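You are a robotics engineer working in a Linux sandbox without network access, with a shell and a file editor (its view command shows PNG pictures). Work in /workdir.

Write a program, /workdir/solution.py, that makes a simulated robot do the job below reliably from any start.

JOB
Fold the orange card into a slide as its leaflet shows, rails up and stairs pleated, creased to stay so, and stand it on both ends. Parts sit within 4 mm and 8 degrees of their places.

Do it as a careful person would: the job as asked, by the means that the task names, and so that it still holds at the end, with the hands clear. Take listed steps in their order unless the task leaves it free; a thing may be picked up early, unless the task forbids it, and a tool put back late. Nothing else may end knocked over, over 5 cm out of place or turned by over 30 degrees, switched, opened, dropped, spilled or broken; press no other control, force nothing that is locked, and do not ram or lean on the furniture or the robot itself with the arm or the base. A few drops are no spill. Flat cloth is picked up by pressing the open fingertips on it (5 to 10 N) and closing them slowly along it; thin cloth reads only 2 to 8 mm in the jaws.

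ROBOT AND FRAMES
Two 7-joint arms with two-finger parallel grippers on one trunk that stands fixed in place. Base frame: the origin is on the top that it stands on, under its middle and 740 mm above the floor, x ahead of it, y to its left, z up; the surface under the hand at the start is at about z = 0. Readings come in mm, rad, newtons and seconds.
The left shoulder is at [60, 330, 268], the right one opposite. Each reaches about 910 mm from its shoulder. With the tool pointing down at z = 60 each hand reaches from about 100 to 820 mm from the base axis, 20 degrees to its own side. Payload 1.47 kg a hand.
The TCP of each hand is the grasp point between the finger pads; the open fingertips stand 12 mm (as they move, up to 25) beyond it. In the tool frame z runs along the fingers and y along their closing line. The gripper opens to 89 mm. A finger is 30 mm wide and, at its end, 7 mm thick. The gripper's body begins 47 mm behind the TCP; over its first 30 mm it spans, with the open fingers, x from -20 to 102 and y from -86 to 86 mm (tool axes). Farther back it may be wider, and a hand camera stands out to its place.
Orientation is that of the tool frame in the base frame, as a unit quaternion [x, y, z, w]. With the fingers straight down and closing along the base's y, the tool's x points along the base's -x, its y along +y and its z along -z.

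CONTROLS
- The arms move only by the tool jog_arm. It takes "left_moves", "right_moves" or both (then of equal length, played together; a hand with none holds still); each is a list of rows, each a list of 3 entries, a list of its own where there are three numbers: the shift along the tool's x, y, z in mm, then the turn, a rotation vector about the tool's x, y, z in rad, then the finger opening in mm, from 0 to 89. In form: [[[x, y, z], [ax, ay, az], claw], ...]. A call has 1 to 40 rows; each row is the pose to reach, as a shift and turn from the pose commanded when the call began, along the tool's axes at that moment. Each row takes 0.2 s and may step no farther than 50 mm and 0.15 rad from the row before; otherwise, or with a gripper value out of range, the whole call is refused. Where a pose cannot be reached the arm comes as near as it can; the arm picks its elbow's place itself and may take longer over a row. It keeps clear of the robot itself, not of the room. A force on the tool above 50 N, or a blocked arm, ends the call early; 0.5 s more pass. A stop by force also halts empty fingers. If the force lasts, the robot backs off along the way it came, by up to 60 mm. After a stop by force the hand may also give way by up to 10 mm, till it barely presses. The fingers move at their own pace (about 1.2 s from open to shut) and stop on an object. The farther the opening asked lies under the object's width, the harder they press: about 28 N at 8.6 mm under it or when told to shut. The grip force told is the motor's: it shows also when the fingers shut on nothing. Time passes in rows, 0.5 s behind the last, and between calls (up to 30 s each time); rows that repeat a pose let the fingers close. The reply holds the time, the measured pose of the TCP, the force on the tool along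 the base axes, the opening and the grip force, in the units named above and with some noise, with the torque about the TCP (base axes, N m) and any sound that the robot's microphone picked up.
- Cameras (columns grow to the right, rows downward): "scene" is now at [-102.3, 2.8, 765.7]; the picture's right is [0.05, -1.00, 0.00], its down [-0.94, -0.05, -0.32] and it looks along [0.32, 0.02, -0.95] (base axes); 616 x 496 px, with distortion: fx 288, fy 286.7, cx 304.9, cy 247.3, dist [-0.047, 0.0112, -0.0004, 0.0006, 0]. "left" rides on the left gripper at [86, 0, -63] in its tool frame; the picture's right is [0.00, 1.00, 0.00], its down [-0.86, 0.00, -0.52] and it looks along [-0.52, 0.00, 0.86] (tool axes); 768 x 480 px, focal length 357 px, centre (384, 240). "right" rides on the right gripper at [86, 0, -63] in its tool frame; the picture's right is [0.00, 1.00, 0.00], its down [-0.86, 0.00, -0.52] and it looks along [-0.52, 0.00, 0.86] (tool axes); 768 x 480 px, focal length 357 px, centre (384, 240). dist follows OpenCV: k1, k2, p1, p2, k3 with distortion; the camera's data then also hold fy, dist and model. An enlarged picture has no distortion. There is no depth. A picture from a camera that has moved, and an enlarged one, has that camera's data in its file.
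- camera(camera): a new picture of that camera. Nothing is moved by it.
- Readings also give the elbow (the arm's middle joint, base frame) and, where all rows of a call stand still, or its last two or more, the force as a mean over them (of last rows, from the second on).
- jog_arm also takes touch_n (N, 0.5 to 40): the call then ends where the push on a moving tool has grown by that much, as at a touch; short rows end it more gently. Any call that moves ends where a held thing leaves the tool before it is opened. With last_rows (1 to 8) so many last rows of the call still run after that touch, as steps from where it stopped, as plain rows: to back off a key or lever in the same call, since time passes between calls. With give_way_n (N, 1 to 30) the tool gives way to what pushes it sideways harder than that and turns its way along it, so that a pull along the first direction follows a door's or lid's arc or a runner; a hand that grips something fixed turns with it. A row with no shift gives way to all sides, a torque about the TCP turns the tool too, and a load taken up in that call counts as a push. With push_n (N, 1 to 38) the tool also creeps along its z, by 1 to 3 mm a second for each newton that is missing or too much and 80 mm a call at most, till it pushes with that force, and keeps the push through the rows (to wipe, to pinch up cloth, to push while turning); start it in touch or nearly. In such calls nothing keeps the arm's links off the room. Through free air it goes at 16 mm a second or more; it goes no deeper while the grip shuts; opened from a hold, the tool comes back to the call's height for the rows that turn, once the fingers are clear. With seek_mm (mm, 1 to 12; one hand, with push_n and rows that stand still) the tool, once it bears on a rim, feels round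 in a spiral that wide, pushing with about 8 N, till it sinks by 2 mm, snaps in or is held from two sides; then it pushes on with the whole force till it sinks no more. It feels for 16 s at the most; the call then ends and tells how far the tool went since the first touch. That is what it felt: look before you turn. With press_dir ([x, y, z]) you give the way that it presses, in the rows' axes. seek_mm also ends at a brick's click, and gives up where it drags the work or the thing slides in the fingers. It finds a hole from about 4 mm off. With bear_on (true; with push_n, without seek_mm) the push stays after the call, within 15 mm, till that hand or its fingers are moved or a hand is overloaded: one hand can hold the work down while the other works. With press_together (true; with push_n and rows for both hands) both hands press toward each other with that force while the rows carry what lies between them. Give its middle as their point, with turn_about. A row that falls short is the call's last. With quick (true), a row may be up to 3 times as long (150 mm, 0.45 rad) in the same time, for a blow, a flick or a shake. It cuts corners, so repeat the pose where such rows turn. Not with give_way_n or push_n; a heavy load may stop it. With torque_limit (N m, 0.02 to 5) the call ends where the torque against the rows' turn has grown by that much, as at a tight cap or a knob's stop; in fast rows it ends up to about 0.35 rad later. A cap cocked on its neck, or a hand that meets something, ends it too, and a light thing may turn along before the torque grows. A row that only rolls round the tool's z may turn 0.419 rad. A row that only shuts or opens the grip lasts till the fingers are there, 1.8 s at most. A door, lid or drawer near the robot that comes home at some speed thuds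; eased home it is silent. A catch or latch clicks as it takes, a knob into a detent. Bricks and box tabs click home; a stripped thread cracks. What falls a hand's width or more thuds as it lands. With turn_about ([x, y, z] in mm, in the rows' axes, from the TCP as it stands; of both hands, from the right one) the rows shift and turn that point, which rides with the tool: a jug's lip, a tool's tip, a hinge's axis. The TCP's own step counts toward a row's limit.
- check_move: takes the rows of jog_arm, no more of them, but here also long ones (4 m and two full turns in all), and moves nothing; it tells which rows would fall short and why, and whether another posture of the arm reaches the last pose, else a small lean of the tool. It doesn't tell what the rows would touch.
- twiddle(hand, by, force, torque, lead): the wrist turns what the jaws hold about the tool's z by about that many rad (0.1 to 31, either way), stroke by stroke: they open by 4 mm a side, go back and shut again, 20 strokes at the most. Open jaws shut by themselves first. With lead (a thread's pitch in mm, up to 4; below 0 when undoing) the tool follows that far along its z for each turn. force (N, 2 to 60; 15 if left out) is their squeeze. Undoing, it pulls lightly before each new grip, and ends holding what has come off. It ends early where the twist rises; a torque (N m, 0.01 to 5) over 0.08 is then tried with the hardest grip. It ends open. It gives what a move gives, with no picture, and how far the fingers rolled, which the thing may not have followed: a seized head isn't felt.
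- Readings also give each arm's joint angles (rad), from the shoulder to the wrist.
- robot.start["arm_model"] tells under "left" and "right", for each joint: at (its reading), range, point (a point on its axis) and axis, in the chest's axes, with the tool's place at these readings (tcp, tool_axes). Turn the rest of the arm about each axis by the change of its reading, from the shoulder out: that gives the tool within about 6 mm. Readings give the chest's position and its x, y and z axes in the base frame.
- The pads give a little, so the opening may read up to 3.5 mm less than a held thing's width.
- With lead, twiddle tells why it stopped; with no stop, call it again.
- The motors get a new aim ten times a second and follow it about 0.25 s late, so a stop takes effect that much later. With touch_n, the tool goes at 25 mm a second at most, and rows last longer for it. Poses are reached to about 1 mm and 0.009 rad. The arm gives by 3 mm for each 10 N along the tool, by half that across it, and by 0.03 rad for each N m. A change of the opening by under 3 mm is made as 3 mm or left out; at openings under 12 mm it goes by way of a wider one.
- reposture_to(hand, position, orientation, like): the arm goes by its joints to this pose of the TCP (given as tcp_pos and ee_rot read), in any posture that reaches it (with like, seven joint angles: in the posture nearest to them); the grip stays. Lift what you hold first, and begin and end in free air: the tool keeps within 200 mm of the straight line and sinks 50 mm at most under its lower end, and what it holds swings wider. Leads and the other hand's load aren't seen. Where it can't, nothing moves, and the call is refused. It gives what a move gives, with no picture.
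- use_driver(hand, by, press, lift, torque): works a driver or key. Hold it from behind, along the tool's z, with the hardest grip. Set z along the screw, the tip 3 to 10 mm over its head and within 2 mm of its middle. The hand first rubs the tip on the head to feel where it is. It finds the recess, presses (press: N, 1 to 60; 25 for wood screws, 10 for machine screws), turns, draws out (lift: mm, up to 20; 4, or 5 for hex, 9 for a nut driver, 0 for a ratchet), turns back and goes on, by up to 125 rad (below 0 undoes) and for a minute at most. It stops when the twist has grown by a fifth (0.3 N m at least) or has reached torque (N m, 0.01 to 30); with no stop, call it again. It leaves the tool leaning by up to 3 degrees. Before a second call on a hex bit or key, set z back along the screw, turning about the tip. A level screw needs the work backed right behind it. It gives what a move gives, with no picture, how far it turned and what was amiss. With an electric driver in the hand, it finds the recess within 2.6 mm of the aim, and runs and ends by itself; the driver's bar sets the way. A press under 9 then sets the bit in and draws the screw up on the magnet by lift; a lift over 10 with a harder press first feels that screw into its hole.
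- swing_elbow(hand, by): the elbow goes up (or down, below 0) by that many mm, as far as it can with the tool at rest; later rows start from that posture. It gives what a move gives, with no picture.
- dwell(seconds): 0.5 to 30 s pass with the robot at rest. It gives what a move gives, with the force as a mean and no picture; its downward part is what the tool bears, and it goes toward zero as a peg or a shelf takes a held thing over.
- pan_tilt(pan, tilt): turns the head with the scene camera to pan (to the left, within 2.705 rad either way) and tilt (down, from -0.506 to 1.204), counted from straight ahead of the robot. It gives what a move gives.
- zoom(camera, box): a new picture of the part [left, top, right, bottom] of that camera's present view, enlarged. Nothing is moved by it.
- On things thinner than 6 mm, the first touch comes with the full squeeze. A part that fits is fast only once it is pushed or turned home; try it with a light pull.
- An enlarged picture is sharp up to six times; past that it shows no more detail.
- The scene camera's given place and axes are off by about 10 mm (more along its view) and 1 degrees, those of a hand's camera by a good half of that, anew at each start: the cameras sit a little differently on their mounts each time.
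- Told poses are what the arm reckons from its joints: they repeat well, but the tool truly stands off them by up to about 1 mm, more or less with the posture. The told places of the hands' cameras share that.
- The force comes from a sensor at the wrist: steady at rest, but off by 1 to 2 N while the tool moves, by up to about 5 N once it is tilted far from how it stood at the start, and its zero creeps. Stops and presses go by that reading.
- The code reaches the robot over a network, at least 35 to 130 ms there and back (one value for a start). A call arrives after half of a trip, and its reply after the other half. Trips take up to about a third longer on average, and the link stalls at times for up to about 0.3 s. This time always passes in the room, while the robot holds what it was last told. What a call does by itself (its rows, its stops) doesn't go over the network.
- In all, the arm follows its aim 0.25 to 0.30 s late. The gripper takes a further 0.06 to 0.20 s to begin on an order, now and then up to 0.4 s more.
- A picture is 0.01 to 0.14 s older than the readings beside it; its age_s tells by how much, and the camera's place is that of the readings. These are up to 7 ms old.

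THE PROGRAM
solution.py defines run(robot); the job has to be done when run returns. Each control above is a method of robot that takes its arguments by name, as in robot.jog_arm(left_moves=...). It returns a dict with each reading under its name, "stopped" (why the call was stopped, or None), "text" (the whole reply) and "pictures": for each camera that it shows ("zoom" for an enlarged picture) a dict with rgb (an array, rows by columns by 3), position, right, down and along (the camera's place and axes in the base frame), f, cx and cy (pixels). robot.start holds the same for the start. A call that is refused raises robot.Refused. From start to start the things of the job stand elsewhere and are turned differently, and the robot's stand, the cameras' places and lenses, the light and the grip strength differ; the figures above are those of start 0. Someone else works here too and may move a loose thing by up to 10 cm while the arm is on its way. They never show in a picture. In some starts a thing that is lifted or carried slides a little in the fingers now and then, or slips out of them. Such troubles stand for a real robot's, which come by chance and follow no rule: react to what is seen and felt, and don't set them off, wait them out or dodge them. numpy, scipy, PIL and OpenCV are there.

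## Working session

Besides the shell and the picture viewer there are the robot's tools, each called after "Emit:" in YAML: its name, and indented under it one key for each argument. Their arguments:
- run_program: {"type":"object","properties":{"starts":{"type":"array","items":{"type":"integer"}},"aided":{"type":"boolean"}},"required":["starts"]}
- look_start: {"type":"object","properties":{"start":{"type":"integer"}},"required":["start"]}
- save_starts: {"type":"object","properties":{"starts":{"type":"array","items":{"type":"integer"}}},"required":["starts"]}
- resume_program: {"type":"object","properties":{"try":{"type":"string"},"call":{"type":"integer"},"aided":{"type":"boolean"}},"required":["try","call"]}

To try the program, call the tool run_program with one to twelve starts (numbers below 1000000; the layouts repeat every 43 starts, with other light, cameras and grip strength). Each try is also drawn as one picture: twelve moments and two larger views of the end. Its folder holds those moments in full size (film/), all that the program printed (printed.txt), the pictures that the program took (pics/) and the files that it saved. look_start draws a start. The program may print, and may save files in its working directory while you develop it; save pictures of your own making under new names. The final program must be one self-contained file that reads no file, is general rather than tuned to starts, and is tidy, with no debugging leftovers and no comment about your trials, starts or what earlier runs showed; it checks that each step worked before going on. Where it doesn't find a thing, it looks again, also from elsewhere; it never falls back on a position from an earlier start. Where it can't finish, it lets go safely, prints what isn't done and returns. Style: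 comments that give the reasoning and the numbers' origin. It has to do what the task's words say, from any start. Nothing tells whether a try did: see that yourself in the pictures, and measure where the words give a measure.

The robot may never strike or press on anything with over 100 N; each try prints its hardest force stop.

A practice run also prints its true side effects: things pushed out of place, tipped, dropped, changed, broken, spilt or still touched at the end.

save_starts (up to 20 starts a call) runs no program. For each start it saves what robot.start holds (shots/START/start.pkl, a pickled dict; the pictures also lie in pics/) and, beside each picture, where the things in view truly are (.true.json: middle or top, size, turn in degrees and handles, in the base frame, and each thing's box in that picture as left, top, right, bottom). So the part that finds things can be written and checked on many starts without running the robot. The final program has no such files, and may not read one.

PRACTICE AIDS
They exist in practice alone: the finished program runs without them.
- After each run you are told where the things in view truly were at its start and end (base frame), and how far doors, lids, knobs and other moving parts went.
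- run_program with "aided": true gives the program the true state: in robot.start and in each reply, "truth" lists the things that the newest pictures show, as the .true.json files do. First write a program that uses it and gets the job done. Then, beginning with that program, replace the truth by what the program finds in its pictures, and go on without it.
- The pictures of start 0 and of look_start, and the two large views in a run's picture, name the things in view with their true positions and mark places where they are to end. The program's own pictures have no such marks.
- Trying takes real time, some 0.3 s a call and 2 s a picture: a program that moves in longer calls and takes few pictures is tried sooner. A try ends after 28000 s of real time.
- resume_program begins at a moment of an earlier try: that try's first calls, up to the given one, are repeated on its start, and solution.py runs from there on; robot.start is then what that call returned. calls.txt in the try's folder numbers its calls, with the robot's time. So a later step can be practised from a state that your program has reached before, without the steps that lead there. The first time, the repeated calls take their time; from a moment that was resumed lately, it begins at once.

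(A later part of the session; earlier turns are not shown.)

```bash
cd /workdir; cat src/a_geom.py src/b_card.py src/c_arm.py
```

```text
"""Fold the orange card into a slide and stand it on the table.

The flat card cannot be pinched off the table, so one hand shoves it until the chute's foot juts over the
table's open edge, where the first hand takes it by its faces. It is folded in the air, in the leaflet's
order: the second hand raises both rails and bends the platform, keeps hold of the platform while the first
hand pleats the stairs, and stands the slide on a free spot. Before and after each step a model of the card
is fitted to the pictures.

Lengths are in mm, fold angles in degrees, all other angles in rad. Poses are 4 x 4 matrices.
"""
import itertools

import cv2
import numpy as np
from scipy import ndimage
from scipy.linalg import block_diag
from scipy.spatial.transform import Rotation

SIDES = ('left', 'right')
X, Y, Z = np.eye(3)


class Trouble(Exception):
    """A step did not work out."""


# ------------------------------------------------------------------------------------------------ poses

def unit(v):
    v = np.asarray(v, float)
    return v / np.linalg.norm(v, axis=-1, keepdims=True)


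def pose(rot=np.eye(3), at=(0, 0, 0)):
    rot, at = np.asarray(rot, float), np.asarray(at, float)
    out = np.zeros(np.broadcast_shapes(rot.shape[:-2], at.shape[:-1]) + (4, 4))
    out[..., :3, :3], out[..., :3, 3], out[..., 3, 3] = rot, at, 1
    return out


def shift(x=0., y=0., z=0.):
    return pose(at=np.stack(np.broadcast_arrays(x, y, z), -1))


def turn(axis, angle, through=(0, 0, 0)):
    """A turn by angle (a number or an array of them) about the line along axis through a point."""
    vectors = np.multiply.outer(angle, unit(axis))
    rot = Rotation.from_rotvec(vectors.reshape(-1, 3)).as_matrix().reshape(vectors.shape + (3,))
    return pose(rot, through - rot @ np.asarray(through, float))


def twist(v):
    """The pose made of a shift v[:3] and a rotation vector v[3:]."""
    return pose(Rotation.from_rotvec(v[..., 3:]).as_matrix(), v[..., :3])


def rotvec(frame):
    return Rotation.from_matrix(frame[..., :3, :3]).as_rotvec()


def inv(frame):
    rot = np.swapaxes(frame[..., :3, :3], -1, -2)
    return pose(rot, -(rot @ frame[..., :3, 3:])[..., 0])


def apply(frame, points):
    return points @ np.swapaxes(frame[..., :3, :3], -1, -2) + frame[..., None, :3, 3]


def apart(a, b):
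    """Distance and angle between two poses."""
    step = inv(a) @ b
    return np.linalg.norm(step[..., :3, 3], axis=-1), np.linalg.norm(rotvec(step), axis=-1)


def route(poses, mm=30., rad=.12):
    """Straight legs through the poses, cut into short steps; the first pose is left out."""
    steps = []
    for a, b in zip(poses, poses[1:]):
        far, wide = apart(a, b)
        count = int(max(1, np.ceil(far.max() / mm), np.ceil(wide.max() / rad)))
        spin = rotvec(inv(a) @ b)
        for s in np.arange(1, count + 1) / count:
            steps.append(pose(at=s * (b - a)[..., :3, 3]) @ a @ pose(Rotation.from_rotvec(s * spin).as_matrix()))
    return steps


def on_table(x, y, yaw, z=0.):
    return shift(x, y, z) @ turn(Z, yaw)


def heading(frame):
    return np.arctan2(frame[..., 1, 0], frame[..., 0, 0])


def wrap(angle):
    return (angle + np.pi) % (2 * np.pi) - np.pi


def at_height(frame, z):
    return shift(z=z - frame[..., 2, 3]) @ frame


# ------------------------------------------------------------------------------------------------- card
# The card's frame lies in its mid-plane: x runs from the chute's foot to the stairs' foot and z stands on
# the printed face. Sizes were measured in enlarged pictures. A fold counts positive towards the printed face.

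THICK, HALF, RAIL = 1.8, 24., 17.                # thickness, half the strip's width, a rail's height
CUTS = (0., 160., 204., 232., 260., 288., 316., 344.)     # the chute's foot, six creases, the stairs' foot
TREAD = 28.
# Panel 0 is the chute, 1 the platform, 2 to 6 the stairs, 7 and 8 the rails at +y and -y. Fold i turns panel i + 1.
PANELS = [np.array([[a, -HALF, 0], [b, -HALF, 0], [b, HALF, 0], [a, HALF, 0]]) for a, b in zip(CUTS, CUTS[1:])]
PANELS += [np.array([[3, s * HALF, 0], [156, s * HALF, 0], [149, s * (HALF + RAIL), 0], [15, s * (HALF + RAIL), 0]])[::s]
           for s in (1, -1)]
CREASES = [((x, 0, 0), -Y) for x in CUTS[1:-1]] + [((0, s * HALF, 0), s * X) for s in (1, -1)]
RAIL_FOLD = {1: 6, -1: 7}
CHUTE, PLATFORM = 0, 1
FOLD_NAMES = ('platform', 'top riser', 'upper tread', 'middle riser', 'lower tread', 'bottom riser',
              'one rail', 'other rail')
LEAFLET = np.array([-42., -94., 94., -94., 94., -94., 92., 92.])        # the finished slide's folds
FLAT = np.zeros(8)


def panel_frames(folds, anchor=CHUTE):
    """For each panel the pose that takes it from the flat card to the folded one; the anchor stays put."""
    frames = [np.eye(4)]
    for i, (point, axis) in enumerate(CREASES):
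        frames.append(frames[i if i < 6 else 0] @ turn(axis, np.radians(folds[i]), point))
    return inv(frames[anchor]) @ np.array(frames)


def rim_points(step):
    """Points along every panel's rim: panel, place, direction of the rim and outward direction."""
    rows = []
    for index, corners in enumerate(PANELS):
        for a, b in zip(corners, np.roll(corners, -1, 0)):
            count = max(1, round(np.linalg.norm(b - a) / step))
            along = unit(b - a)
            rows += [(index, a + (b - a) * (k + .5) / count, along, np.cross(along, Z)) for k in range(count)]
    return [np.array(column) for column in zip(*rows)]


def card_balls(folds, anchor=CHUTE):
    """Balls (x, y, z, radius) that stand for the card when a way is checked."""
    panel, place, _, _ = rim_points(45.)
    points = apply(panel_frames(folds, anchor)[panel], place[:, None])[:, 0]
    return np.c_[points, np.full(len(points), 10.)]


def moved(frame, balls):
    return np.c_[apply(frame, balls[:, :3]), balls[:, 3]]


# --------------------------------------------------------------------------------------- arms and hands

def tip(gap):
    """How far the fingertips stand beyond the TCP: they swing on 55 mm links (12 mm open, 24.5 mm shut)."""
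    return np.sqrt(55 ** 2 - (gap / 2 - 9) ** 2) - 29.9


def fingers_at(point, along, camera, gap=THICK):
    """The tool's pose with the fingertips at point, the fingers along along and the camera towards camera."""
    return pose(np.c_[camera, np.cross(along, camera), along], point - tip(gap) * np.asarray(along))


FINGER_BALLS = 8


def hand_balls(gap):
    """Balls in the tool's frame that cover the gripper as pictures show it; the fingers' come first."""
    y, z = gap / 2, tip(gap)
    pairs = [(-8, y + 4, z - 6, 7), (8, y + 4, z - 6, 7), (0, y + 7, z - 22, 15), (0, y + 13, z - 46, 16),
             (0, 42 + .28 * gap, -62, 20), (0, 22, -80, 33), (0, 20, -120, 37)]
    return np.array([(x, s * y, z, r) for x, y, z, r in pairs for s in (1, -1)]
                    + [(94, 0, -77, 29), (60, 0, -105, 22), (-45, 0, -98, 26), (0, 0, -165, 44)])


# Balls on the right arm's links: (joint that carries it, x, y, z, radius), from the shoulder with all joints at zero.
# The left arm is its mirror image.
LINK_BALLS = np.array([(1, 0, 0, 0, 56), (1, 0, 88, 0, 56), (1, 0, 88, 55, 54), (1, 0, 75, 105, 52), (1, 0, 15, 125, 56),
                       (1, 0, 0, 175, 52), (2, 15, -15, 230, 56),
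                       (3, 52, 25, 293, 50), (3, 52, -55, 293, 52), (3, -5, -50, 365, 48), (3, -25, 0, 390, 52),
                       (3, -25, 0, 445, 50),
                       (4, -25, 0, 505, 50), (4, -25, 0, 570, 55), (4, -25, 38, 635, 45), (4, -25, -38, 635, 45),
                       (5, -101, 0, 625, 45), (5, -101, 0, 670, 45)])
SHOULDER, UPPER_ARM, WRIST = 5, 7, 14       # so many balls make the shoulder and the upper arm; here the wrist begins
JOINT_ROOM = .08                # kept free at both ends of each joint's range


class Arm:
    """Kinematics of one arm from robot.start, for many postures at once."""

    def __init__(self, start, side):
        model = start['arm_model'][side]
        frame = pose(np.transpose(start['chest axes']), start['chest position'])
        points, axes = [], []
        for point, axis, reading in zip(model['point'], model['axis'], model['at']):
            points.append(apply(frame, np.array([point]))[0])
            axes.append(unit(frame[:3, :3] @ axis))
            frame = frame @ turn(axis, -reading, point)
        self.points, self.axes = np.array(points), np.array(axes)
        self.zero = frame @ pose(Rotation.from_matrix(np.transpose(model['tool_axes'])).as_matrix(), model['tcp'])
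        self.low, self.high = np.transpose(model['range'])
        self.centres = self.points[1] + LINK_BALLS[:, 1:4] * (1, 1 if side == 'right' else -1, 1)
        self.cross = np.array([np.cross(np.eye(3), axis) for axis in self.axes])

    def links(self, q):
        q = np.asarray(q)[..., None, None]
        rot = np.eye(3) + np.sin(q) * self.cross + (1 - np.cos(q)) * (self.cross @ self.cross)
        frames = pose(rot, self.points - (rot @ self.points[:, :, None])[..., 0])
        for i in range(1, 7):
            frames[..., i, :, :] = frames[..., i - 1, :, :] @ frames[..., i, :, :]
        return frames

    def tool(self, q):
        return self.links(q)[..., 6, :, :] @ self.zero

    def seeds(self, count, random):
        return random.uniform(self.low + .3, self.high - .3, (count, 7))

    def room(self, q):
        """How far each joint may still go."""
        return np.minimum(q - self.low, self.high - q) - JOINT_ROOM

    def solve(self, goal, q, rounds):
        """Least-motion steps from q towards goal, as jog_arm takes them. Gives the postures and the miss in mm."""
        for count in range(rounds + 1):
            frames = self.links(q)
            tool = frames[..., 6, :, :] @ self.zero
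            spin = np.cross(tool[..., :3, :3], goal[..., :3, :3], axis=-2).sum(-1) / 2
            error = np.concatenate([(goal - tool)[..., :3, 3] / 300, spin], -1)     # 300 mm weigh as much as 1 rad
            if count == rounds:
                flipped = (tool[..., :3, :3] * goal[..., :3, :3]).sum((-1, -2)) < 1
                return q, 300 * (np.linalg.norm(error, axis=-1) + flipped)
            axes = (frames[..., :3, :3] @ self.axes[:, :, None])[..., 0]
            levers = tool[..., None, :3, 3] - apply(frames, self.points[:, None])[..., 0, :]
            rates = np.concatenate([np.cross(axes, levers) / 300, axes], -1)
            damping = (1e-4 + .05 * (error ** 2).sum(-1))[..., None, None] * np.eye(6)
            step = (rates @ np.linalg.solve(np.swapaxes(rates, -1, -2) @ rates + damping, error[..., None]))[..., 0]
            q = np.clip(q + step / np.maximum(1, abs(step).max(-1, keepdims=True) / .4), self.low, self.high)

    def track(self, q, path):
        """The postures (path's steps, starts, 7) in which the tool follows path from each of q, and how much
        room is left to the joints' ends; that is negative where it cannot follow, or only by a sudden swing."""
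        postures, room = [], np.full(len(q), np.inf)
        for goal in path:
            new, miss = self.solve(goal, q, 3)
            room = np.minimum(room, self.room(new).min(-1))
            room[(miss > 1) | (abs(new - q).max(-1) > .5)] = -1
            postures.append(q := new)
        return np.array(postures), room

    def balls(self, q, carried):
        """Centres and radii of the balls on the links, followed by those that ride on the tool."""
        frames = self.links(q)
        own = apply(frames[..., LINK_BALLS[:, 0], :, :], self.centres[:, None])[..., 0, :]
        riding = apply(frames[..., 6, :, :] @ self.zero, carried[:, :3])
        return np.concatenate([own, riding], -2), np.r_[LINK_BALLS[:, 4], carried[:, 3]]


def ball_gaps(centres, radii, others, other_radii):
    """The smallest gap between two sets of balls."""
    squares = ((centres ** 2).sum(-1)[..., None] + (others ** 2).sum(-1)[..., None, :]
               - 2 * centres @ np.swapaxes(others, -1, -2))
    return (np.sqrt(np.maximum(squares, 0)) - radii[:, None] - other_radii).min((-1, -2))
```

```bash
cd /workdir; cat src/d_room.py src/e_view.py
```

```text
# ------------------------------------------------------------------------------------------------- room

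CELL = 4.
GRID = np.stack(np.meshgrid(np.arange(-800, 800, CELL), np.arange(-900, 900, CELL), [0.], indexing='ij'), -1)[:, :, 0]
CLUTTER = 280.          # the tallest thing on the table is the leaflet, 265 mm
TOYS = 125.             # more than the toys on their holders are high, and than the holders reach beyond them
HOVER = 350.            # a hand that points down clears it with its TCP this high
DEPTH = 800.            # the table from its open edge to the wall
SPACE = 8.              # spacing of the table of distances
MARGIN = 12.            # the least clearance of a planned way; half of it is for the cameras' error
# The robot's own stand as upright boxes with round corners, measured in side views:
# middle (x, y), half the sides (x, y) without the corners, the corners' radius, foot and top.
STAND = [(0, 0, 0, 0, 50, 0, 50), (0, 0, 0, 0, 36, 0, 82), (-16, 0, 85, 21, 4, 82, 107), (-70, 0, 0, 0, 25, 82, 120)]
STAND += [(-.27 * (z - 95), 0, 16, 12, 4, z, z + 30) for z in range(100, 680, 30)]              # the leaning mast
for _y in (330, -330):                                                          # each arm's flange, column and plugs
    STAND += [(60, _y, 0, 0, 64, 0, 12), (60, _y, 0, 0, 52, 0, 230), (25, _y, 35, 0, 26, 15, 75)]
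HEAD = (-150, 0, 20, 0, 66, 684, 850)
# Balls that roughly fill the stand, to tell what it hides from a camera.
STAND_BALLS = np.array([(x + dx, y, z, wide + radius + 3) for x, y, long, wide, radius, foot, top in STAND
                        for dx in np.linspace(wide - long, long - wide, 1 + (long - wide) // 12)
                        for z in np.arange(foot + 10, top, 25)])


def cell_of(points):
    return (points[..., :2] - GRID[0, 0, :2]) / CELL


def patch_sizes(mask):
    """For each cell the side of a square as large as the patch of the mask that it belongs to."""
    labels, _ = ndimage.label(mask)
    return mask * CELL * np.sqrt(np.bincount(labels.ravel()))[labels]


class Room:
    """Where the table is bare, where it ends, and how far any point is from all that must not be touched.

    A place up to the leaflet's height is free if some view shows bare table through it, or bare table lies under it."""

    def __init__(self, views, covered=False):
        """covered marks the cells under the card."""
        # The cells round the stand's feet are hidden by the robot itself.
        feet = np.linalg.norm(GRID, axis=-1) < 130
        for y in (330, -330):
            feet |= np.linalg.norm(GRID - (60, y, 0), axis=-1) < 110
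        covered = ndimage.binary_dilation(covered & np.ones_like(feet), iterations=2)
        grounds, toys = [], np.zeros_like(feet)
        for view in views:
            wood, orange = view.wood_and_orange()
            ground = ndimage.binary_opening(wood | orange & covered, iterations=2)
            # The leaflet's drawings are as warm as wood, but small.
            grounds.append(ground & (patch_sizes(ground) > 130))
            spots = ndimage.binary_opening(orange & ~covered, iterations=2)
            toys |= ndimage.binary_propagation(spots & ndimage.binary_dilation(grounds[-1], iterations=2), mask=spots)
        # So are the door and far furniture, but they do not hang together with the table.
        wood = np.any(grounds, 0)
        labels, _ = ndimage.label(wood | feet)
        wood &= labels == np.bincount(labels[wood], minlength=1).argmax()
        if wood.sum() * CELL ** 2 < 300 ** 2:
            raise Trouble('the table is not to be seen')

        # The robot is mounted at the table's open side, so that is the nearest edge; the wall is at the opposite one.
        hull = cv2.convexHull(GRID[wood][:, :2].astype(np.float32))[:, 0]
        angles = np.radians(np.arange(0, 360, .2))
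        normals = np.c_[np.cos(angles), np.sin(angles)]
        extent = (hull @ normals.T).max(0)
        self.outward, self.edge = np.r_[normals[extent.argmin()], 0], extent.min()

        self.bare = wood | feet | covered
        blocked = ndimage.binary_opening(~self.bare & (self.beyond_edge(GRID) < -16), iterations=2)
        # Toys lie on holders of the table's own wood, so the table counts as taken all round anything orange.
        toys = cv2.distanceTransform(np.uint8(~toys), cv2.DIST_L2, 0) * CELL < TOYS
        step = round(SPACE / CELL)
        plan = GRID[::step, ::step, None].astype(np.float32)
        z = np.arange(-120, 1000, SPACE, dtype=np.float32)
        field = np.maximum(DEPTH + self.beyond_edge(plan), 0 * z).astype(np.float32)
        grounds = [ndimage.binary_erosion(ground & wood).astype(np.float32) for ground in grounds]
        for level in np.arange(0, CLUTTER, 20, dtype=np.float32):
            solid = blocked.copy()
            for view, ground in zip(views, grounds):
                eye = view.frame[:3, 3]
                behind = eye + (GRID - eye) * eye[2] / max(eye[2] - level, 1)
                solid &= view.sample(ground, cell_of(behind)[..., ::-1]) < 1
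            solid |= toys & (level < TOYS)
            sideways = CELL * cv2.distanceTransform(np.uint8(~solid), cv2.DIST_L2, 0)[::step, ::step, None]
            field = np.minimum(field, np.hypot(sideways, np.maximum(abs(z - level - 10) - 10, 0)))
        for x, y, long, wide, radius, foot, top in STAND + [HEAD]:
            sideways = np.linalg.norm(np.maximum(abs(plan[..., :2] - np.float32([x, y])) - np.float32([long, wide]), 0), axis=-1)
            outside = np.hypot(np.maximum(sideways - radius, 0), np.maximum(0, np.maximum(foot - z, z - top)))
            field = np.minimum(field, outside + np.minimum(outside, MARGIN / 2))    # no camera is needed to place the stand
        self.field, self.corner = field, np.r_[GRID[0, 0, :2], z[0]]

    def beyond_edge(self, points):
        return points @ self.outward - self.edge

    def to_things(self, points):
        """Distance to the things on the table, the wall and the robot's stand."""
        index = ((points - self.corner) / SPACE).reshape(-1, 3).T
        return ndimage.map_coordinates(self.field, index, order=1, mode='nearest').reshape(points.shape[:-1])

    def to_table(self, points):
        return np.hypot(np.maximum(self.beyond_edge(points), 0), np.maximum(points[..., 2], 0))


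# ----------------------------------------------------------------------------------------------- seeing

def warmth(rgb):
    """Red over blue, which shadow does not change. By lamp and camera it is 0.4 to 0.75 for the table's wood; floor,
    leaflet and robot lie 0.25 to 0.45 under that, and the card 0.8 over it."""
    return np.log((rgb[..., 0] + 6.) / (rgb[..., 2] + 6.))


def commonest(values, low, high):
    counts, edges = np.histogram(values, np.arange(low, high, .02))
    return edges[ndimage.uniform_filter1d(counts, 3, mode='constant').argmax()] + .01


class Camera:
    """How a camera truly sits on its mount, as far as the pictures so far tell, and how warm wood looks to it."""

    def __init__(self, mm, degrees):
        self.offset, self.wood = np.zeros(6), None
        self.cover = np.diag(np.repeat([mm, np.radians(degrees)], 3) ** 2)


class View:
    """One picture without distortion, with the balls that may hide things in it and the hands' poses."""

    def __init__(self, picture, camera, balls, hands):
        self.camera, self.balls, self.hands = camera, balls, hands
        self.told = pose(np.c_[picture['right'], picture['down'], picture['along']], picture['position'])
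        self.focal = np.array([picture['f'], picture.get('fy') or picture['f']])
        self.centre = np.array([picture['cx'], picture['cy']]) - .5
        rgb = picture['rgb']
        if picture.get('dist') is not None:
            matrix = np.vstack([np.c_[np.diag(self.focal), self.centre], Z])
            rgb = cv2.undistort(rgb, matrix, np.array(picture['dist'], float))
        self.rgb = cv2.GaussianBlur(rgb.astype(np.float32), (0, 0), .7)
        self.warmth = warmth(self.rgb)

    @property
    def frame(self):
        return self.told @ twist(self.camera.offset)

    def pixels(self, local):
        """Where points given in the camera's own frame show."""
        return self.centre + self.focal * local[..., :2] / np.maximum(local[..., 2:], 1e-3)

    def project(self, points):
        return self.pixels(apply(inv(self.frame), points))

    def inside(self, pixels, border=2):
        return ((pixels > border) & (pixels < np.array(self.warmth.shape[::-1]) - 1 - border)).all(-1)

    def hidden(self, points, slack):
        """Whether a ball of the robot, grown by slack, stands between the camera and each point."""
        eye = self.frame[:3, 3]
        offsets, radii = self.balls[:, :3] - eye, self.balls[:, 3] + slack
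        far = np.linalg.norm(points - eye, axis=-1, keepdims=True)
        along, squares = (points - eye) / far @ offsets.T, (offsets ** 2).sum(-1)
        housing = squares < (radii + 10) ** 2
        return (~housing & (along > 0) & (along < far + radii / 2) & (squares - along ** 2 < radii ** 2)).any(-1)

    @staticmethod
    def sample(image, pixels):
        pixels = np.clip(pixels, -10, 10000).astype(np.float32)
        return cv2.remap(image, pixels[..., 0], pixels[..., 1], cv2.INTER_LINEAR, borderMode=cv2.BORDER_REPLICATE)

    def from_above(self):
        """The warmth of each cell of the table's plane."""
        pixels = self.project(GRID)
        return np.where(self.inside(pixels, 4), self.sample(self.warmth, pixels), -9)

    def wood_and_orange(self):
        excess = self.from_above() - self.camera.wood
        return (excess > -.14) & (excess < .4), excess >= .4


def flat_outline(frame):
    """The cells that the flat card covers."""
    mask = np.zeros(GRID.shape[:2], np.uint8)
    for corners in PANELS:
        cv2.fillConvexPoly(mask, np.int32(16 * cell_of(apply(frame, corners))[:, ::-1]), 1, shift=4)
    return mask > 0


def find_flat_card(view):
    """Slides the flat card's outline over the table at every heading. Gives the best pose and its score (up to 1).

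    Orange inside and wood around count for it, and the reverse against it; what is hidden does not count."""
    wood, orange = view.wood_and_orange()
    signed = orange.astype(np.float32) - wood
    middle, half = np.round(cell_of(np.zeros(3))).astype(int), 50
    best = (-1., None)
    for yaw in np.radians(np.arange(0, 360, 3)):
        frame = turn(Z, yaw) @ shift(-CUTS[-1] / 2, 0, THICK / 2)
        inner = flat_outline(frame)[middle[0] - half:middle[0] + half + 1, middle[1] - half:middle[1] + half + 1]
        ring = ndimage.binary_dilation(inner, iterations=4) & ~inner
        score = cv2.filter2D(signed, -1, np.float32(inner / inner.sum() - ring / ring.sum()) / 2)
        cell = np.unravel_index(score.argmax(), score.shape)
        best = max(best, (score[cell], shift(*GRID[cell]) @ frame), key=lambda entry: entry[0])
    return best[1], best[0]


RIM = rim_points(5.)
PRISMS = np.array([np.vstack([corners + Z * THICK / 2, corners - Z * THICK / 2]) for corners in PANELS])


def outline_points(view, panels):
    """The points of the card's rims that make its outline in the view; panels are poses in the camera's frame.

    Gives their panels, their places on the flat card, and the outline's outward direction in the picture."""
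    panel, place, along, _ = RIM

    def local(points):
        return apply(panels[panel], points[:, None])[:, 0]

    tangent = view.pixels(local(place + along)) - view.pixels(local(place))
    normal = unit(tangent[:, ::-1] * (1, -1) + 1e-9)
    # Either side of a rim may be outline, and then it is the edge of that face which lies farther out.
    outer = np.sign(((view.pixels(local(place + Z)) - view.pixels(local(place))) * normal).sum(-1))[:, None] * Z * THICK / 2
    ahead = local(place)[:, 2] > 25
    panel, place, normal = np.tile(panel, 2), np.vstack([place + outer, place - outer]), np.vstack([normal, -normal])
    pixels = view.pixels(local(place))
    drawn = np.zeros(view.warmth.shape, np.uint8)
    for corners in apply(panels, PRISMS):
        hull = cv2.convexHull(np.int32(8 * np.clip(view.pixels(corners), -20000, 20000)))
        cv2.fillConvexPoly(drawn, hull, 1, shift=3)
    keep = np.tile(ahead, 2) & view.inside(pixels, 4)
    keep &= ~view.sample(drawn, pixels[:, None] + normal[:, None] * np.array([[2.], [5.]])).any(1)
    keep &= ~view.hidden(apply(view.frame, local(place)), 2.)
    return panel[keep], place[keep], normal[keep]


def find_edges(view, pixels, normal, reach):
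    """How far along each normal, within its reach (in pixels), orange ends, and how clearly it does."""
    steps = reach[:, None] * np.linspace(-1.5, 1.5, 49)
    excess = view.sample(view.warmth, pixels[:, None] + steps[..., None] * normal[:, None]) - view.camera.wood
    orange = np.clip((excess - .25) / .3, 0, 1)
    drop = ndimage.correlate1d(orange, np.repeat([1, 0, -1], [7, 1, 7]) / 7, axis=1, mode='nearest')
    best = (drop * np.exp(-np.linspace(-1.5, 1.5, 49) ** 2 / 2))[:, 8:-8].argmax(1) + 8
    rows = np.arange(len(best))
    found = steps[rows, best]
    # Warmth is no linear measure in a blurred edge. The share of the card's colour in 6 pixels across it is.
    for _ in range(2):
        across = found[:, None] + np.linspace(-3, 3, 13)
        rgb = view.sample(view.rgb, pixels[:, None] + across[..., None] * normal[:, None])
        contrast = rgb[:, 0] - rgb[:, -1]
        share = ((rgb - rgb[:, -1:]) * contrast[:, None]).sum(-1) / ((contrast ** 2).sum(-1, keepdims=True) + 1)
        found = found + np.clip(6 * (share[:, 1:] + share[:, :-1]).mean(1) / 2 - 3, -1.5, 1.5)
    return found, np.clip(2 * drop[rows, best] - .4, 0, 1)


class Card:
    """The card as it is believed to be. frame is the pose of the anchor panel, in the holder's tool frame if any."""

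    def __init__(self, frame, folds=FLAT, anchor=CHUTE, holder=None):
        self.frame, self.folds, self.anchor, self.holder = frame, np.array(folds, float), anchor, holder
        self.match, self.doubt = 0., np.full(14, np.inf)

    def panels(self):
        """The panels' poses in the room, as the holder stands now."""
        return (self.holder.at if self.holder else np.eye(4)) @ self.frame @ panel_frames(self.folds, self.anchor)

    def fitted(self, views, sway, bend=0., reach=12.):
        """Fits the card's outline to the views, along with the errors of their cameras' mounts.

        sway (a shift and a turn in the card's axes) and bend (the folds) tell how far off it may be, and reach
        how far in mm its edges are looked for. The result's match is the share of the outline that was found and its
        doubt what is left of sway and bend. learn() keeps what was found out about the cameras."""
        cameras = list(dict.fromkeys(view.camera for view in views))
        slots = {camera: slice(14 + 6 * i, 20 + 6 * i) for i, camera in enumerate(cameras)}
        root = block_diag(np.diag(np.r_[sway, bend * np.ones(8)]), *[np.linalg.cholesky(c.cover) for c in cameras])
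        pivot = shift(*PANELS[self.anchor].mean(0))

        def card_at(x):
            change = root @ x
            return Card(self.frame @ pivot @ twist(change[:6]) @ inv(pivot), self.folds + change[6:14], self.anchor, self.holder)

        def panels_at(x):
            card, change = card_at(x), root @ x
            panels = card.frame @ panel_frames(card.folds, card.anchor)
            return [inv(view.frame @ twist(change[slots[view.camera]])) @ view.hands.get(self.holder, np.eye(4)) @ panels
                    for view in views]

        x, unknown = np.zeros(len(root)), np.flatnonzero(np.diag(root))
        for mm in list(np.geomspace(reach, 1.5, 8)) + [1.5]:
            base, nudged = panels_at(x), [panels_at(x + 1e-3 * np.eye(len(x))[i]) for i in unknown]
            parts = []
            for k, view in enumerate(views):
                panel, place, normal = outline_points(view, base[k])
                if not len(panel):
                    continue
                local = apply(np.array([base[k]] + [panels[k] for panels in nudged])[:, panel], place[:, None])[:, :, 0]
                pixels = view.pixels(local)
                span = np.maximum(3, mm * view.focal[0] / local[0, :, 2])
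                found, clear = find_edges(view, pixels[0], normal, span)
                # Neighbours err alike, so a point counts as if it were 1 pixel and 0.6 mm off.
                noise = np.hypot(1, .6 * view.focal[0] / local[0, :, 2])
                parts.append((((pixels[1:] - pixels[0]) * normal).sum(-1).T * 1e3, found, clear, span, noise))
            if not parts:
                return card_at(x)
            rates, found, clear, span, noise = (np.concatenate(column) for column in zip(*parts))
            step = np.zeros(len(unknown))
            for _ in range(4):
                weight = clear / noise ** 2 / (1 + ((found - rates @ step) / (span / 3)) ** 2)
                stiff = rates.T @ (weight[:, None] * rates) + np.eye(len(unknown))
                step = np.linalg.solve(stiff, rates.T @ (weight * found) - x[unknown])
            x[unknown] += step

        card, cover = card_at(x), root[:, unknown] @ np.linalg.inv(stiff) @ root[:, unknown].T
        card.match = np.mean((clear > .3) & (abs(found - rates @ step) < 1.5 * noise))
        card.doubt = np.sqrt(np.diag(cover)[:14])
        card.mounts = [(camera, camera.offset + (root @ x)[slot], cover[slot, slot]) for camera, slot in slots.items()]
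        return card

    def learn(self):
        # The arms' told poses are off by up to 1 mm, by posture, so the mounts are never taken as better known.
        for camera, offset, cover in self.mounts:
            camera.offset, camera.cover = offset, cover + Camera(.5, .1).cover
        return self
```

```bash
cd /workdir; cat src/f_rig.py src/g_plan.py
```

```text
# ----------------------------------------------------------------------------------------------- moving

class Hand:
    def __init__(self, start, side):
        self.side, self.sign, self.arm = side, 1 if side == 'left' else -1, Arm(start, side)

    def read(self, reply):
        key = self.side + '_'
        self.at = pose(Rotation.from_quat(reply[key + 'ee_rot']).as_matrix(), reply[key + 'tcp_pos'])
        self.q = np.array(reply[key + 'joint angles'])
        self.force = np.array(reply[key + 'ft_force'])
        self.opening = reply[key + 'finger_gap']

    def balls(self):
        return np.column_stack(self.arm.balls(self.q, hand_balls(self.opening)))


class Rig:
    """The robot's controls in terms of poses, with ways that keep clear of the room."""

    def __init__(self, robot):
        self.robot, self.room, self.card = robot, None, None
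        self.hands = [Hand(robot.start, side) for side in SIDES]
        # The errors of the cameras' told places are those of the robot's description.
        self.cameras = {'scene': Camera(12, 1.), 'left': Camera(6, .6), 'right': Camera(6, .6)}
        self.cameras['scene'].wood = commonest(warmth(robot.start['pictures']['scene']['rgb']), .34, .95)
        self.random = np.random.default_rng(0)
        self.note(robot.start)
        for hand in self.hands:
            hand.aim, hand.gap = hand.at, min(89., hand.opening)

    def other(self, hand):
        return self.hands[hand is self.hands[0]]

    def load(self, holder):
        """Balls of the card if that hand holds it, in its tool's frame; with None, if it is on the table."""
        if not self.card or self.card.holder is not holder:
            return np.zeros((0, 4))
        return moved(self.card.frame, card_balls(self.card.folds, self.card.anchor))

    def note(self, reply):
        for hand in self.hands:
            hand.read(reply)
            if reply.get('stopped'):        # after a stop both arms go on from where they are
                hand.aim = hand.at
        return (reply.get('stopped') or '').split('\n')[0]

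    def play(self, hand, poses, gap=None, **options):
        """Plays one row a pose. Gives why it was stopped, or ''."""
        hand.gap = hand.gap if gap is None else float(gap)
        for first in range(0, len(poses), 40):
            batch = poses[first:first + 40]
            steps = [inv(hand.aim) @ goal for goal in batch]
            rows = [[step[:3, 3].tolist(), rotvec(step).tolist(), hand.gap] for step in steps]
            hand.aim = batch[-1]
            stopped = self.note(self.robot.jog_arm(**{hand.side + '_moves': rows}, **options))
            if stopped:
                return stopped
        return ''

    def go(self, hand, *poses, mm=30., rad=.12, gap=None):
        """Goes straight through the poses and makes sure that the hand got there."""
        stopped = self.play(hand, route([hand.aim, *poses], mm, rad) + [poses[-1]], gap)
        far, wide = apart(hand.at, poses[-1])
        if stopped or far > 5 or wide > .05:
            hand.aim = hand.at
            raise Trouble(f'the {hand.side} hand did not get through: {stopped or f"{far:.0f} mm, {wide:.2f} rad short"}')

    def follow(self, hand, poses):
        """Plays the poses against whatever the card sets against them."""
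        stopped = self.play(hand, poses + poses[-1:])
        if stopped:
            raise Trouble(f'the {hand.side} hand was stopped: {stopped}')

    def grip(self, hand, gap):
        # A row that only works the fingers lasts till they are there; the second lets them settle.
        self.play(hand, [hand.aim] * 2, gap)

    def pinch(self, hand):
        self.grip(hand, 0)
        return self.holds(hand)

    @staticmethod
    def holds(hand):
        """The opening reads 2 mm on the card and 0 on nothing."""
        return 1 < hand.opening < 4

    def wait(self, seconds):
        self.note(self.robot.dwell(seconds=seconds))

    def settle(self):
        """With both hands free of each other, takes their measured poses as the base of the next rows."""
        self.wait(.5)
        for hand in self.hands:
            hand.aim = hand.at

    def view(self, name):
        picture = self.robot.camera(camera=name)['pictures'][name]
        balls = np.vstack([STAND_BALLS] + [hand.balls() for hand in self.hands])
        return View(picture, self.cameras[name], balls, {hand: hand.at for hand in self.hands})

    def clearance(self, hand, q, gap, working=False):
        """The least distance of arm, hand and load from room and robot in each posture of q.

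        At work, the hand is meant to come close to the table, the card and the other hand."""
        own = hand_balls(gap)
        centres, radii = hand.arm.balls(q, np.vstack([own, self.load(hand)]))
        links, mate = len(LINK_BALLS), self.other(hand)
        solid = np.r_[UPPER_ARM:links, links + FINGER_BALLS:links + len(own)] if working else np.r_[UPPER_ARM:len(radii)]
        others = mate.balls()[:links] if working else np.vstack([mate.balls(), moved(mate.at, self.load(mate)), self.load(None)])
        return np.min([(self.room.to_things(centres[..., SHOULDER:, :]) - radii[SHOULDER:]).min(-1),
                       (self.room.to_table(centres[..., solid, :]) - radii[solid]).min(-1),
                       ball_gaps(centres[..., WRIST:, :], radii[WRIST:], centres[..., :UPPER_ARM, :], radii[:UPPER_ARM]),
                       ball_gaps(centres, radii, others[:, :3], others[:, 3])], 0)

    def postures(self, hand, poses, gap, seeds=40, like=None):
        """Postures at the first pose from which the hand can jog through the rest, as (worth, posture), best first."""
        arm = hand.arm
        q = np.vstack([hand.q if like is None else like, arm.seeds(seeds, self.random)])
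        q, miss = arm.solve(poses[0], q, 30)
        q = q[miss < .5]
        worth = self.worth(hand, q, [poses[0]] + route(poses, 40, .15), gap) - 1.5 * abs(q - hand.q).sum(-1)
        return [(worth[i], q[i]) for i in np.argsort(-worth) if worth[i] > -np.inf]

    def worth(self, hand, q, path, gap):
        """How well the hand can jog along path from each of the postures; minus infinity where it cannot."""
        ways, room = hand.arm.track(q, path)
        clear = np.zeros(len(q))
        clear[room > 0] = self.clearance(hand, ways[:, room > 0], gap, working=True).min(0)
        # Clearance counts up to 40 mm and the joints' room up to 0.3 rad.
        return np.where(clear > MARGIN / 2, np.minimum(clear, 40) + 60 * np.minimum(room, .3), -np.inf)

    def leaning(self, hand, q):
        """The turn that would set the held card level, in each posture."""
        normal = (hand.arm.tool(q) @ self.card.frame)[..., :3, 2]
        return unit(np.cross(normal, Z) + 1e-9) * np.arccos(np.clip(normal[..., 2:], -1, 1))

    def joint_way(self, hand, goal, level):
        """Postures that lead to goal on straight lines of the joints, clear of everything; None if none are found.

        Trees of such lines grow from both ends towards random postures till they meet. With level, the held card
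        keeps within 25 degrees of it."""
        at_ends = self.clearance(hand, np.array([hand.q, goal]), hand.gap)
        if at_ends[1] < 0:
            return None
        needed = min(2 * MARGIN, at_ends.min() - 2)

        def free(a, b):
            a, b = np.broadcast_arrays(a, b)
            good = np.ones(len(a), bool)
            # A coarse pass weeds out most lines cheaply; the fine one looks every 0.04 rad.
            for count in (5, int(abs(b - a).max(initial=0) / .04) + 2):
                if good.any():
                    q = a[good] + np.linspace(0, 1, count)[:, None, None] * (b - a)[good]
                    steady = np.linalg.norm(self.leaning(hand, q), axis=-1).max(0) < np.radians(25) if level else True
                    good[good] = steady & (self.clearance(hand, q, hand.gap).min(0) > needed)
            return good

        def nearest(tree, postures):
            return np.linalg.norm(np.array([way[-1] for way in tree]) - postures[:, None], axis=-1).argmin(1)

        def straightened(way):
            ahead = np.flatnonzero(free(way[0], np.array(way[1:])) | (np.arange(len(way) - 1) == 0))[-1] + 1
            return [way[ahead]] + (straightened(way[ahead:]) if ahead < len(way) - 1 else [])

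        trees, new = ([[hand.q]], [[goal]]), [[goal]]
        for count in range(60):
            tree = trees[count % 2]
            ends = np.array([way[-1] for way in new]).reshape(-1, 7)
            mates = [tree[i] for i in nearest(tree, ends)]
            for i in np.flatnonzero(free(ends, np.array([way[-1] for way in mates]).reshape(-1, 7)))[:1]:
                return straightened((mates[i] + new[i][::-1])[::-1 if count % 2 else 1])
            targets = hand.arm.seeds(100, self.random)
            stems = [tree[i] for i in nearest(tree, targets)]
            starts = np.array([way[-1] for way in stems])
            ends = starts + unit(targets - starts) * self.random.uniform(.1, 1., (len(stems), 1))
            if level:
                tools = hand.arm.tool(ends)
                tools[:, :3, :3] = Rotation.from_rotvec(self.leaning(hand, ends)).as_matrix() @ tools[:, :3, :3]
                ends = np.clip(hand.arm.solve(tools, ends, 2)[0], hand.arm.low + JOINT_ROOM, hand.arm.high - JOINT_ROOM)
            new = [stems[i] + [ends[i]] for i in np.flatnonzero(free(starts, ends))]
            tree += new
        return None

    def travel(self, hand, goals, level=False):
        """Takes the arm by its joints to the first of the postures to which there is a way."""
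        for goal in goals:
            way = self.joint_way(hand, goal, level)
            if way is None:
                continue
            try:
                for a, b in zip([hand.q] + way, way):
                    # In pieces of 0.6 rad the tool keeps near a straight line, so reposture_to makes no way of its own.
                    for q in np.linspace(a, b, int(np.ceil(abs(b - a).max() / .6 - .01)) + 1)[1:]:
                        self.repose(hand, q)
                return
            except self.robot.Refused:
                continue
        raise Trouble(f'the {hand.side} arm finds no clear way')

    def repose(self, hand, q):
        goal = hand.arm.tool(q)
        stopped = self.note(self.robot.reposture_to(
            hand=hand.side, position=goal[:3, 3].tolist(), like=q.tolist(),
            orientation=Rotation.from_matrix(goal[:3, :3]).as_quat().tolist()))
        if stopped:
            raise Trouble(f'the {hand.side} arm was stopped on its way: {stopped}')
        hand.aim = goal

    def reach(self, hand, poses, gap, like=None):
        """Brings the hand to the first pose, in a posture from which it can jog through the rest."""
        if gap != hand.gap:
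            self.grip(hand, gap)
        options = self.postures(hand, poses, gap, 120, like)
        self.travel(hand, [q for _, q in options[:6]])
        self.go(hand, poses[0])

    def park(self, hand):
        """Stands the upper arm upright, with the shoulder's bulge turned outward and the hand hanging some 400 mm out
        and up: clear of the table, of the head's view and of the other arm's way."""
        bulge, outward = np.transpose(list(itertools.product((2.6, -2.6), np.radians(np.arange(-55, 150, 20)))))
        q = np.tile([0, .15, 0, 1.55, 0, 1.6, np.clip(hand.q[6], -2.5, 2.5)], (len(outward), 1))
        q[:, :3:2] = hand.sign * np.sign(hand.arm.axes[0, 2]) * np.c_[bulge, wrap(outward - bulge)]
        clear = np.where(hand.arm.room(q).min(-1) > 0, self.clearance(hand, q, hand.gap), 0)
        worth = np.minimum(clear, 60) - 5 * abs(outward - .45) + bulge
        self.travel(hand, [q[i] for i in np.argsort(-worth) if clear[i] > 2 * MARGIN][:6])


# ------------------------------------------------------------------------------- planning on the table

STRADDLE = 171.         # here the 30 mm fingers, astride the strip, touch the rails' ends
LANDING = 176.          # they come down 5 mm short of them
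WIDE, SNUG = 58., 50.   # openings round the 48 mm strip: to come down, and to steer it without squeezing it
BITE = 22.              # how deep the chute's foot is pinched
JAWS = 20.              # the opening for that
OVERHANG = 22.          # how far the finger under it is to clear the table's edge
FLAT_RIM = rim_points(28.)[1]
FLAT_RIM = FLAT_RIM[(abs(FLAT_RIM[:, 1]) > HALF + 1) | (FLAT_RIM[:, 0] < 1)
                    | (FLAT_RIM[:, 0] > CUTS[1]) & (abs(FLAT_RIM[:, 1]) > HALF - 1) | (FLAT_RIM[:, 0] > CUTS[-1] - 1)]


def astride(x, facing, height=0., gap=SNUG):
    """The tool in the flat card's frame, fingers on both sides of the strip, their tips so high over the table."""
    return shift(x) @ fingers_at(Z * (height - THICK / 2), -Z, facing * X, gap)


def foot_pinch(facing, depth=BITE):
    """The tool in the card's frame, pinching the chute's foot by its faces."""
    return fingers_at(X * depth, X, facing * Y)


def pinch_way(frame, facing):
    return [frame @ foot_pinch(facing, -60), frame @ foot_pinch(facing), shift(z=50) @ frame @ foot_pinch(facing)]


def overhang(room, frames):
    """By how much the finger under the chute's foot would clear the table's edge."""
    return room.beyond_edge(apply(frames, np.array([[BITE, 16, 0], [BITE, -16, 0]]))).min(-1)


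def hand_room(room, tools, gap):
    """How clear the gripper is, in each of the poses, of things and of the table."""
    balls = hand_balls(gap)
    centres = apply(tools, balls[:, :3])
    return np.minimum((room.to_things(centres) - balls[:, 3]).min(-1),
                      (room.to_table(centres) - balls[:, 3])[..., FINGER_BALLS:].min(-1))


def choose_pinch(rig, frame, margin=MARGIN / 2):
    """The hand and the side for its camera with which the chute's foot is best pinched where it is, if any."""
    options = []
    for hand, facing in itertools.product(rig.hands, (1, -1)):
        way = pinch_way(frame, facing)
        if hand_room(rig.room, way[1], JAWS) > margin:
            options += [(worth, hand, facing) for worth, _ in rig.postures(hand, way, JAWS)[:1]]
    return max(options, key=lambda option: option[0], default=None)


class Stroke:
    """One go of a hand: the place where its fingers are astride, the card's frames, and a posture to begin in."""

    def __init__(self, hand, facing, place, frames, posture):
        self.hand, self.facing, self.place, self.frames, self.posture = hand, facing, place, frames, posture

    def landing(self, height, frame=None):
        frame = self.frames[0] if frame is None else frame
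        return frame @ astride(max(self.place, LANDING), self.facing, height, WIDE)

    def tools(self):
        return self.frames @ astride(self.place, self.facing)

    def way(self):
        return [self.landing(ABOVE), self.landing(0), *self.tools(), shift(z=ABOVE) @ self.tools()[-1]]


ABOVE = 100.                            # a stroke begins and ends so high over the card
PLACES = (STRADDLE, 210., 245., 280., 310., 335.)   # where the fingers may be astride
STEP, SPIN = 12., np.radians(4)         # the moves of the search, and the size of its cells
RELAY = 400.                            # a further stroke weighs as much as so many mm of way
LIFTED = -1
REVERSAL = 150.                         # and so does turning the card back, which the fingers' play makes inexact
STATE = np.dtype([('frame', float, (4, 4)), ('mode', int), ('q', float, 7), ('spin', int), ('cost', float), ('parent', int)])


class Search:
    """A best-first search for strokes that bring the chute's foot out over the open edge.

    Fingers astride the strip can move it sideways and turn it, and at the rails' ends push it chute first; they cannot
    pull it. Between mast, arm and leaflet only few postures get through, so a state holds the arm's posture besides
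    the card's frame and the mode (hand, side of the camera, place). Between strokes the mode is LIFTED."""

    def __init__(self, rig, frame):
        self.rig, self.room, self.seen = rig, rig.room, set()
        self.modes = list(itertools.product(rig.hands, (1, -1), PLACES))
        self.signs, self.places = np.transpose([(hand.sign, place) for hand, _, place in self.modes])
        self.tools = np.array([astride(place, facing) for _, facing, place in self.modes])
        # The card may start out closer to something than it is to come later.
        self.least = np.clip(self.room.to_things(apply(frame, FLAT_RIM)).min() - 1, 1, MARGIN / 2)
        self.start = np.array([(frame, LIFTED, np.zeros(7), 0, 0, -1)], STATE)

    def keys(self, states):
        """A number for each state's cell. Cells between strokes are three times as coarse, and ignore the posture."""
        frames, down = states['frame'], (states['mode'] != LIFTED)[:, None]
        spot = np.c_[(frames @ shift(STRADDLE))[:, :2, 3] / STEP, heading(frames) / SPIN] / np.where(down, 1, 3)
        cells = np.c_[spot, states['mode'], down * states['q'][:, :5:2] / 1.5, overhang(self.room, frames) > OVERHANG]
        return np.floor(cells).astype(int) @ np.cumprod([1, 256, 256, 128, 32, 8, 8, 8])

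    def unseen(self, states):
        """The cheapest state of each cell that the search has not been in."""
        states = states[np.argsort(states['cost'])]
        keys, first = np.unique(self.keys(states), return_index=True)
        return states[first[[key not in self.seen for key in keys.tolist()]]]

    def follow(self, states, heights, rounds=3):
        """Takes the arms through the heights over each state, and gives the least room that they have on the way."""
        clear = np.full(len(states), np.inf)
        for hand, height in itertools.product(self.rig.hands, heights):
            own = (self.signs[states['mode']] == hand.sign) & (clear > MARGIN)
            tools = shift(z=height) @ states['frame'][own] @ self.tools[states['mode'][own]]
            q, miss = hand.arm.solve(tools, states['q'][own], rounds)
            follows = (miss < 1) & (abs(q - states['q'][own]).max(-1) < (.4 if rounds == 3 else 7))
            room = np.minimum(self.rig.clearance(hand, q, WIDE, working=True), MARGIN + 100 * hand.arm.room(q).min(-1) - 3)
            clear[own], states['q'][own] = np.minimum(clear[own], follows * room), q
        return clear

    def possible(self, states):
        """Those states in which card and gripper have room and the table is under the fingers and the card's middle."""
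        frames, tools = states['frame'], states['frame'] @ self.tools[states['mode']]
        inland = -np.maximum(self.room.beyond_edge(tools[:, :3, 3]), self.room.beyond_edge((frames @ shift(STRADDLE))[:, :3, 3]))
        return states[(self.room.to_things(apply(frames, FLAT_RIM)).min(-1) > self.least) & (inland > 45)
                      & (hand_room(self.room, tools, WIDE) > MARGIN)]

    def priced(self, states, clear, length):
        """Those states that the arm can take. Their way counts for more where less than 35 mm are free."""
        card = self.room.to_things(apply(states['frame'], FLAT_RIM)).min(-1)
        states['cost'] += length * ((np.maximum(35 - np.array([clear, card]), 0) / 10) ** 2).sum(0)
        return states[clear > MARGIN]

    def landings(self, states, seeds=24):
        states = np.repeat(states, len(self.modes))
        states['mode'], states['cost'] = np.arange(len(states)) % len(self.modes), states['cost'] + RELAY
        states = np.repeat(self.possible(states), seeds)
        states['q'] = self.rig.hands[0].arm.seeds(len(states), self.rig.random)
        states = states[self.follow(states, [ABOVE], 20) > MARGIN]
        return self.priced(states, self.follow(states, np.linspace(ABOVE, 0, 4)), 4 * STEP)

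    def moves(self, states):
        steps = np.array(list(itertools.product((0, -1), (0, 1, -1), (0, 1, -1)))[1:])
        states, steps = np.repeat(states, len(steps)), np.tile(steps, (len(states), 1))
        place = self.places[states['mode']]
        states['frame'] = states['frame'] @ shift(place) @ on_table(*(steps * (STEP, STEP, SPIN)).T) @ shift(-place)
        states['cost'] += STEP * np.linalg.norm(steps, axis=1) + REVERSAL * (steps[:, 2] * states['spin'] < 0)
        states['spin'] = np.where(steps[:, 2], steps[:, 2], states['spin'])
        states = self.possible(self.unseen(states[(steps[:, 0] == 0) | (place == STRADDLE)]))
        return self.priced(states, self.follow(states, [0]), STEP)

    def lifts(self, states):
        lifted = states.copy()
        lifted['mode'], lifted['spin'] = LIFTED, 0
        new = [key not in self.seen for key in self.keys(lifted).tolist()]
        return lifted[new][self.follow(states[new], np.linspace(0, ABOVE, 4)[1:]) > MARGIN]

    def strokes(self):
        """The strokes of the cheapest plan; none if there is no plan."""
        waiting, passed = self.start, []
        while len(waiting):
            missing = np.maximum(OVERHANG - overhang(self.room, waiting['frame']), 0)
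            # Overrating what is still to go makes the search much shorter, and its plans little longer.
            bound = waiting['cost'] + 3 * missing + RELAY * ((waiting['mode'] == LIFTED) & (missing > 0))
            due = bound < bound.min() + 5 * STEP
            now, waiting, missing = waiting[due], waiting[~due], missing[due]
            passed.append(now.copy())
            now['parent'], lifted = sum(map(len, passed)) - len(now) + np.arange(len(now)), now['mode'] == LIFTED
            for state in now[lifted & (missing == 0)]:
                if choose_pinch(self.rig, state['frame'], 2 * MARGIN):
                    return self.traced(np.concatenate(passed), state['parent'])
            new = self.unseen(np.concatenate([self.landings(now[lifted]), self.moves(now[~lifted]), self.lifts(now[~lifted])]))
            self.seen.update(self.keys(new).tolist())
            waiting = np.concatenate([waiting, new])
        return []

    def traced(self, states, last):
        chain = [last]
        while states['parent'][chain[-1]] >= 0:
            chain.append(states['parent'][chain[-1]])
        parts = [states[list(part)] for _, part in itertools.groupby(chain[::-1], lambda k: states['mode'][k])]
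        return [Stroke(*self.modes[part['mode'][0]], part['frame'], part['q'][0]) for part in parts[1::2]]
```

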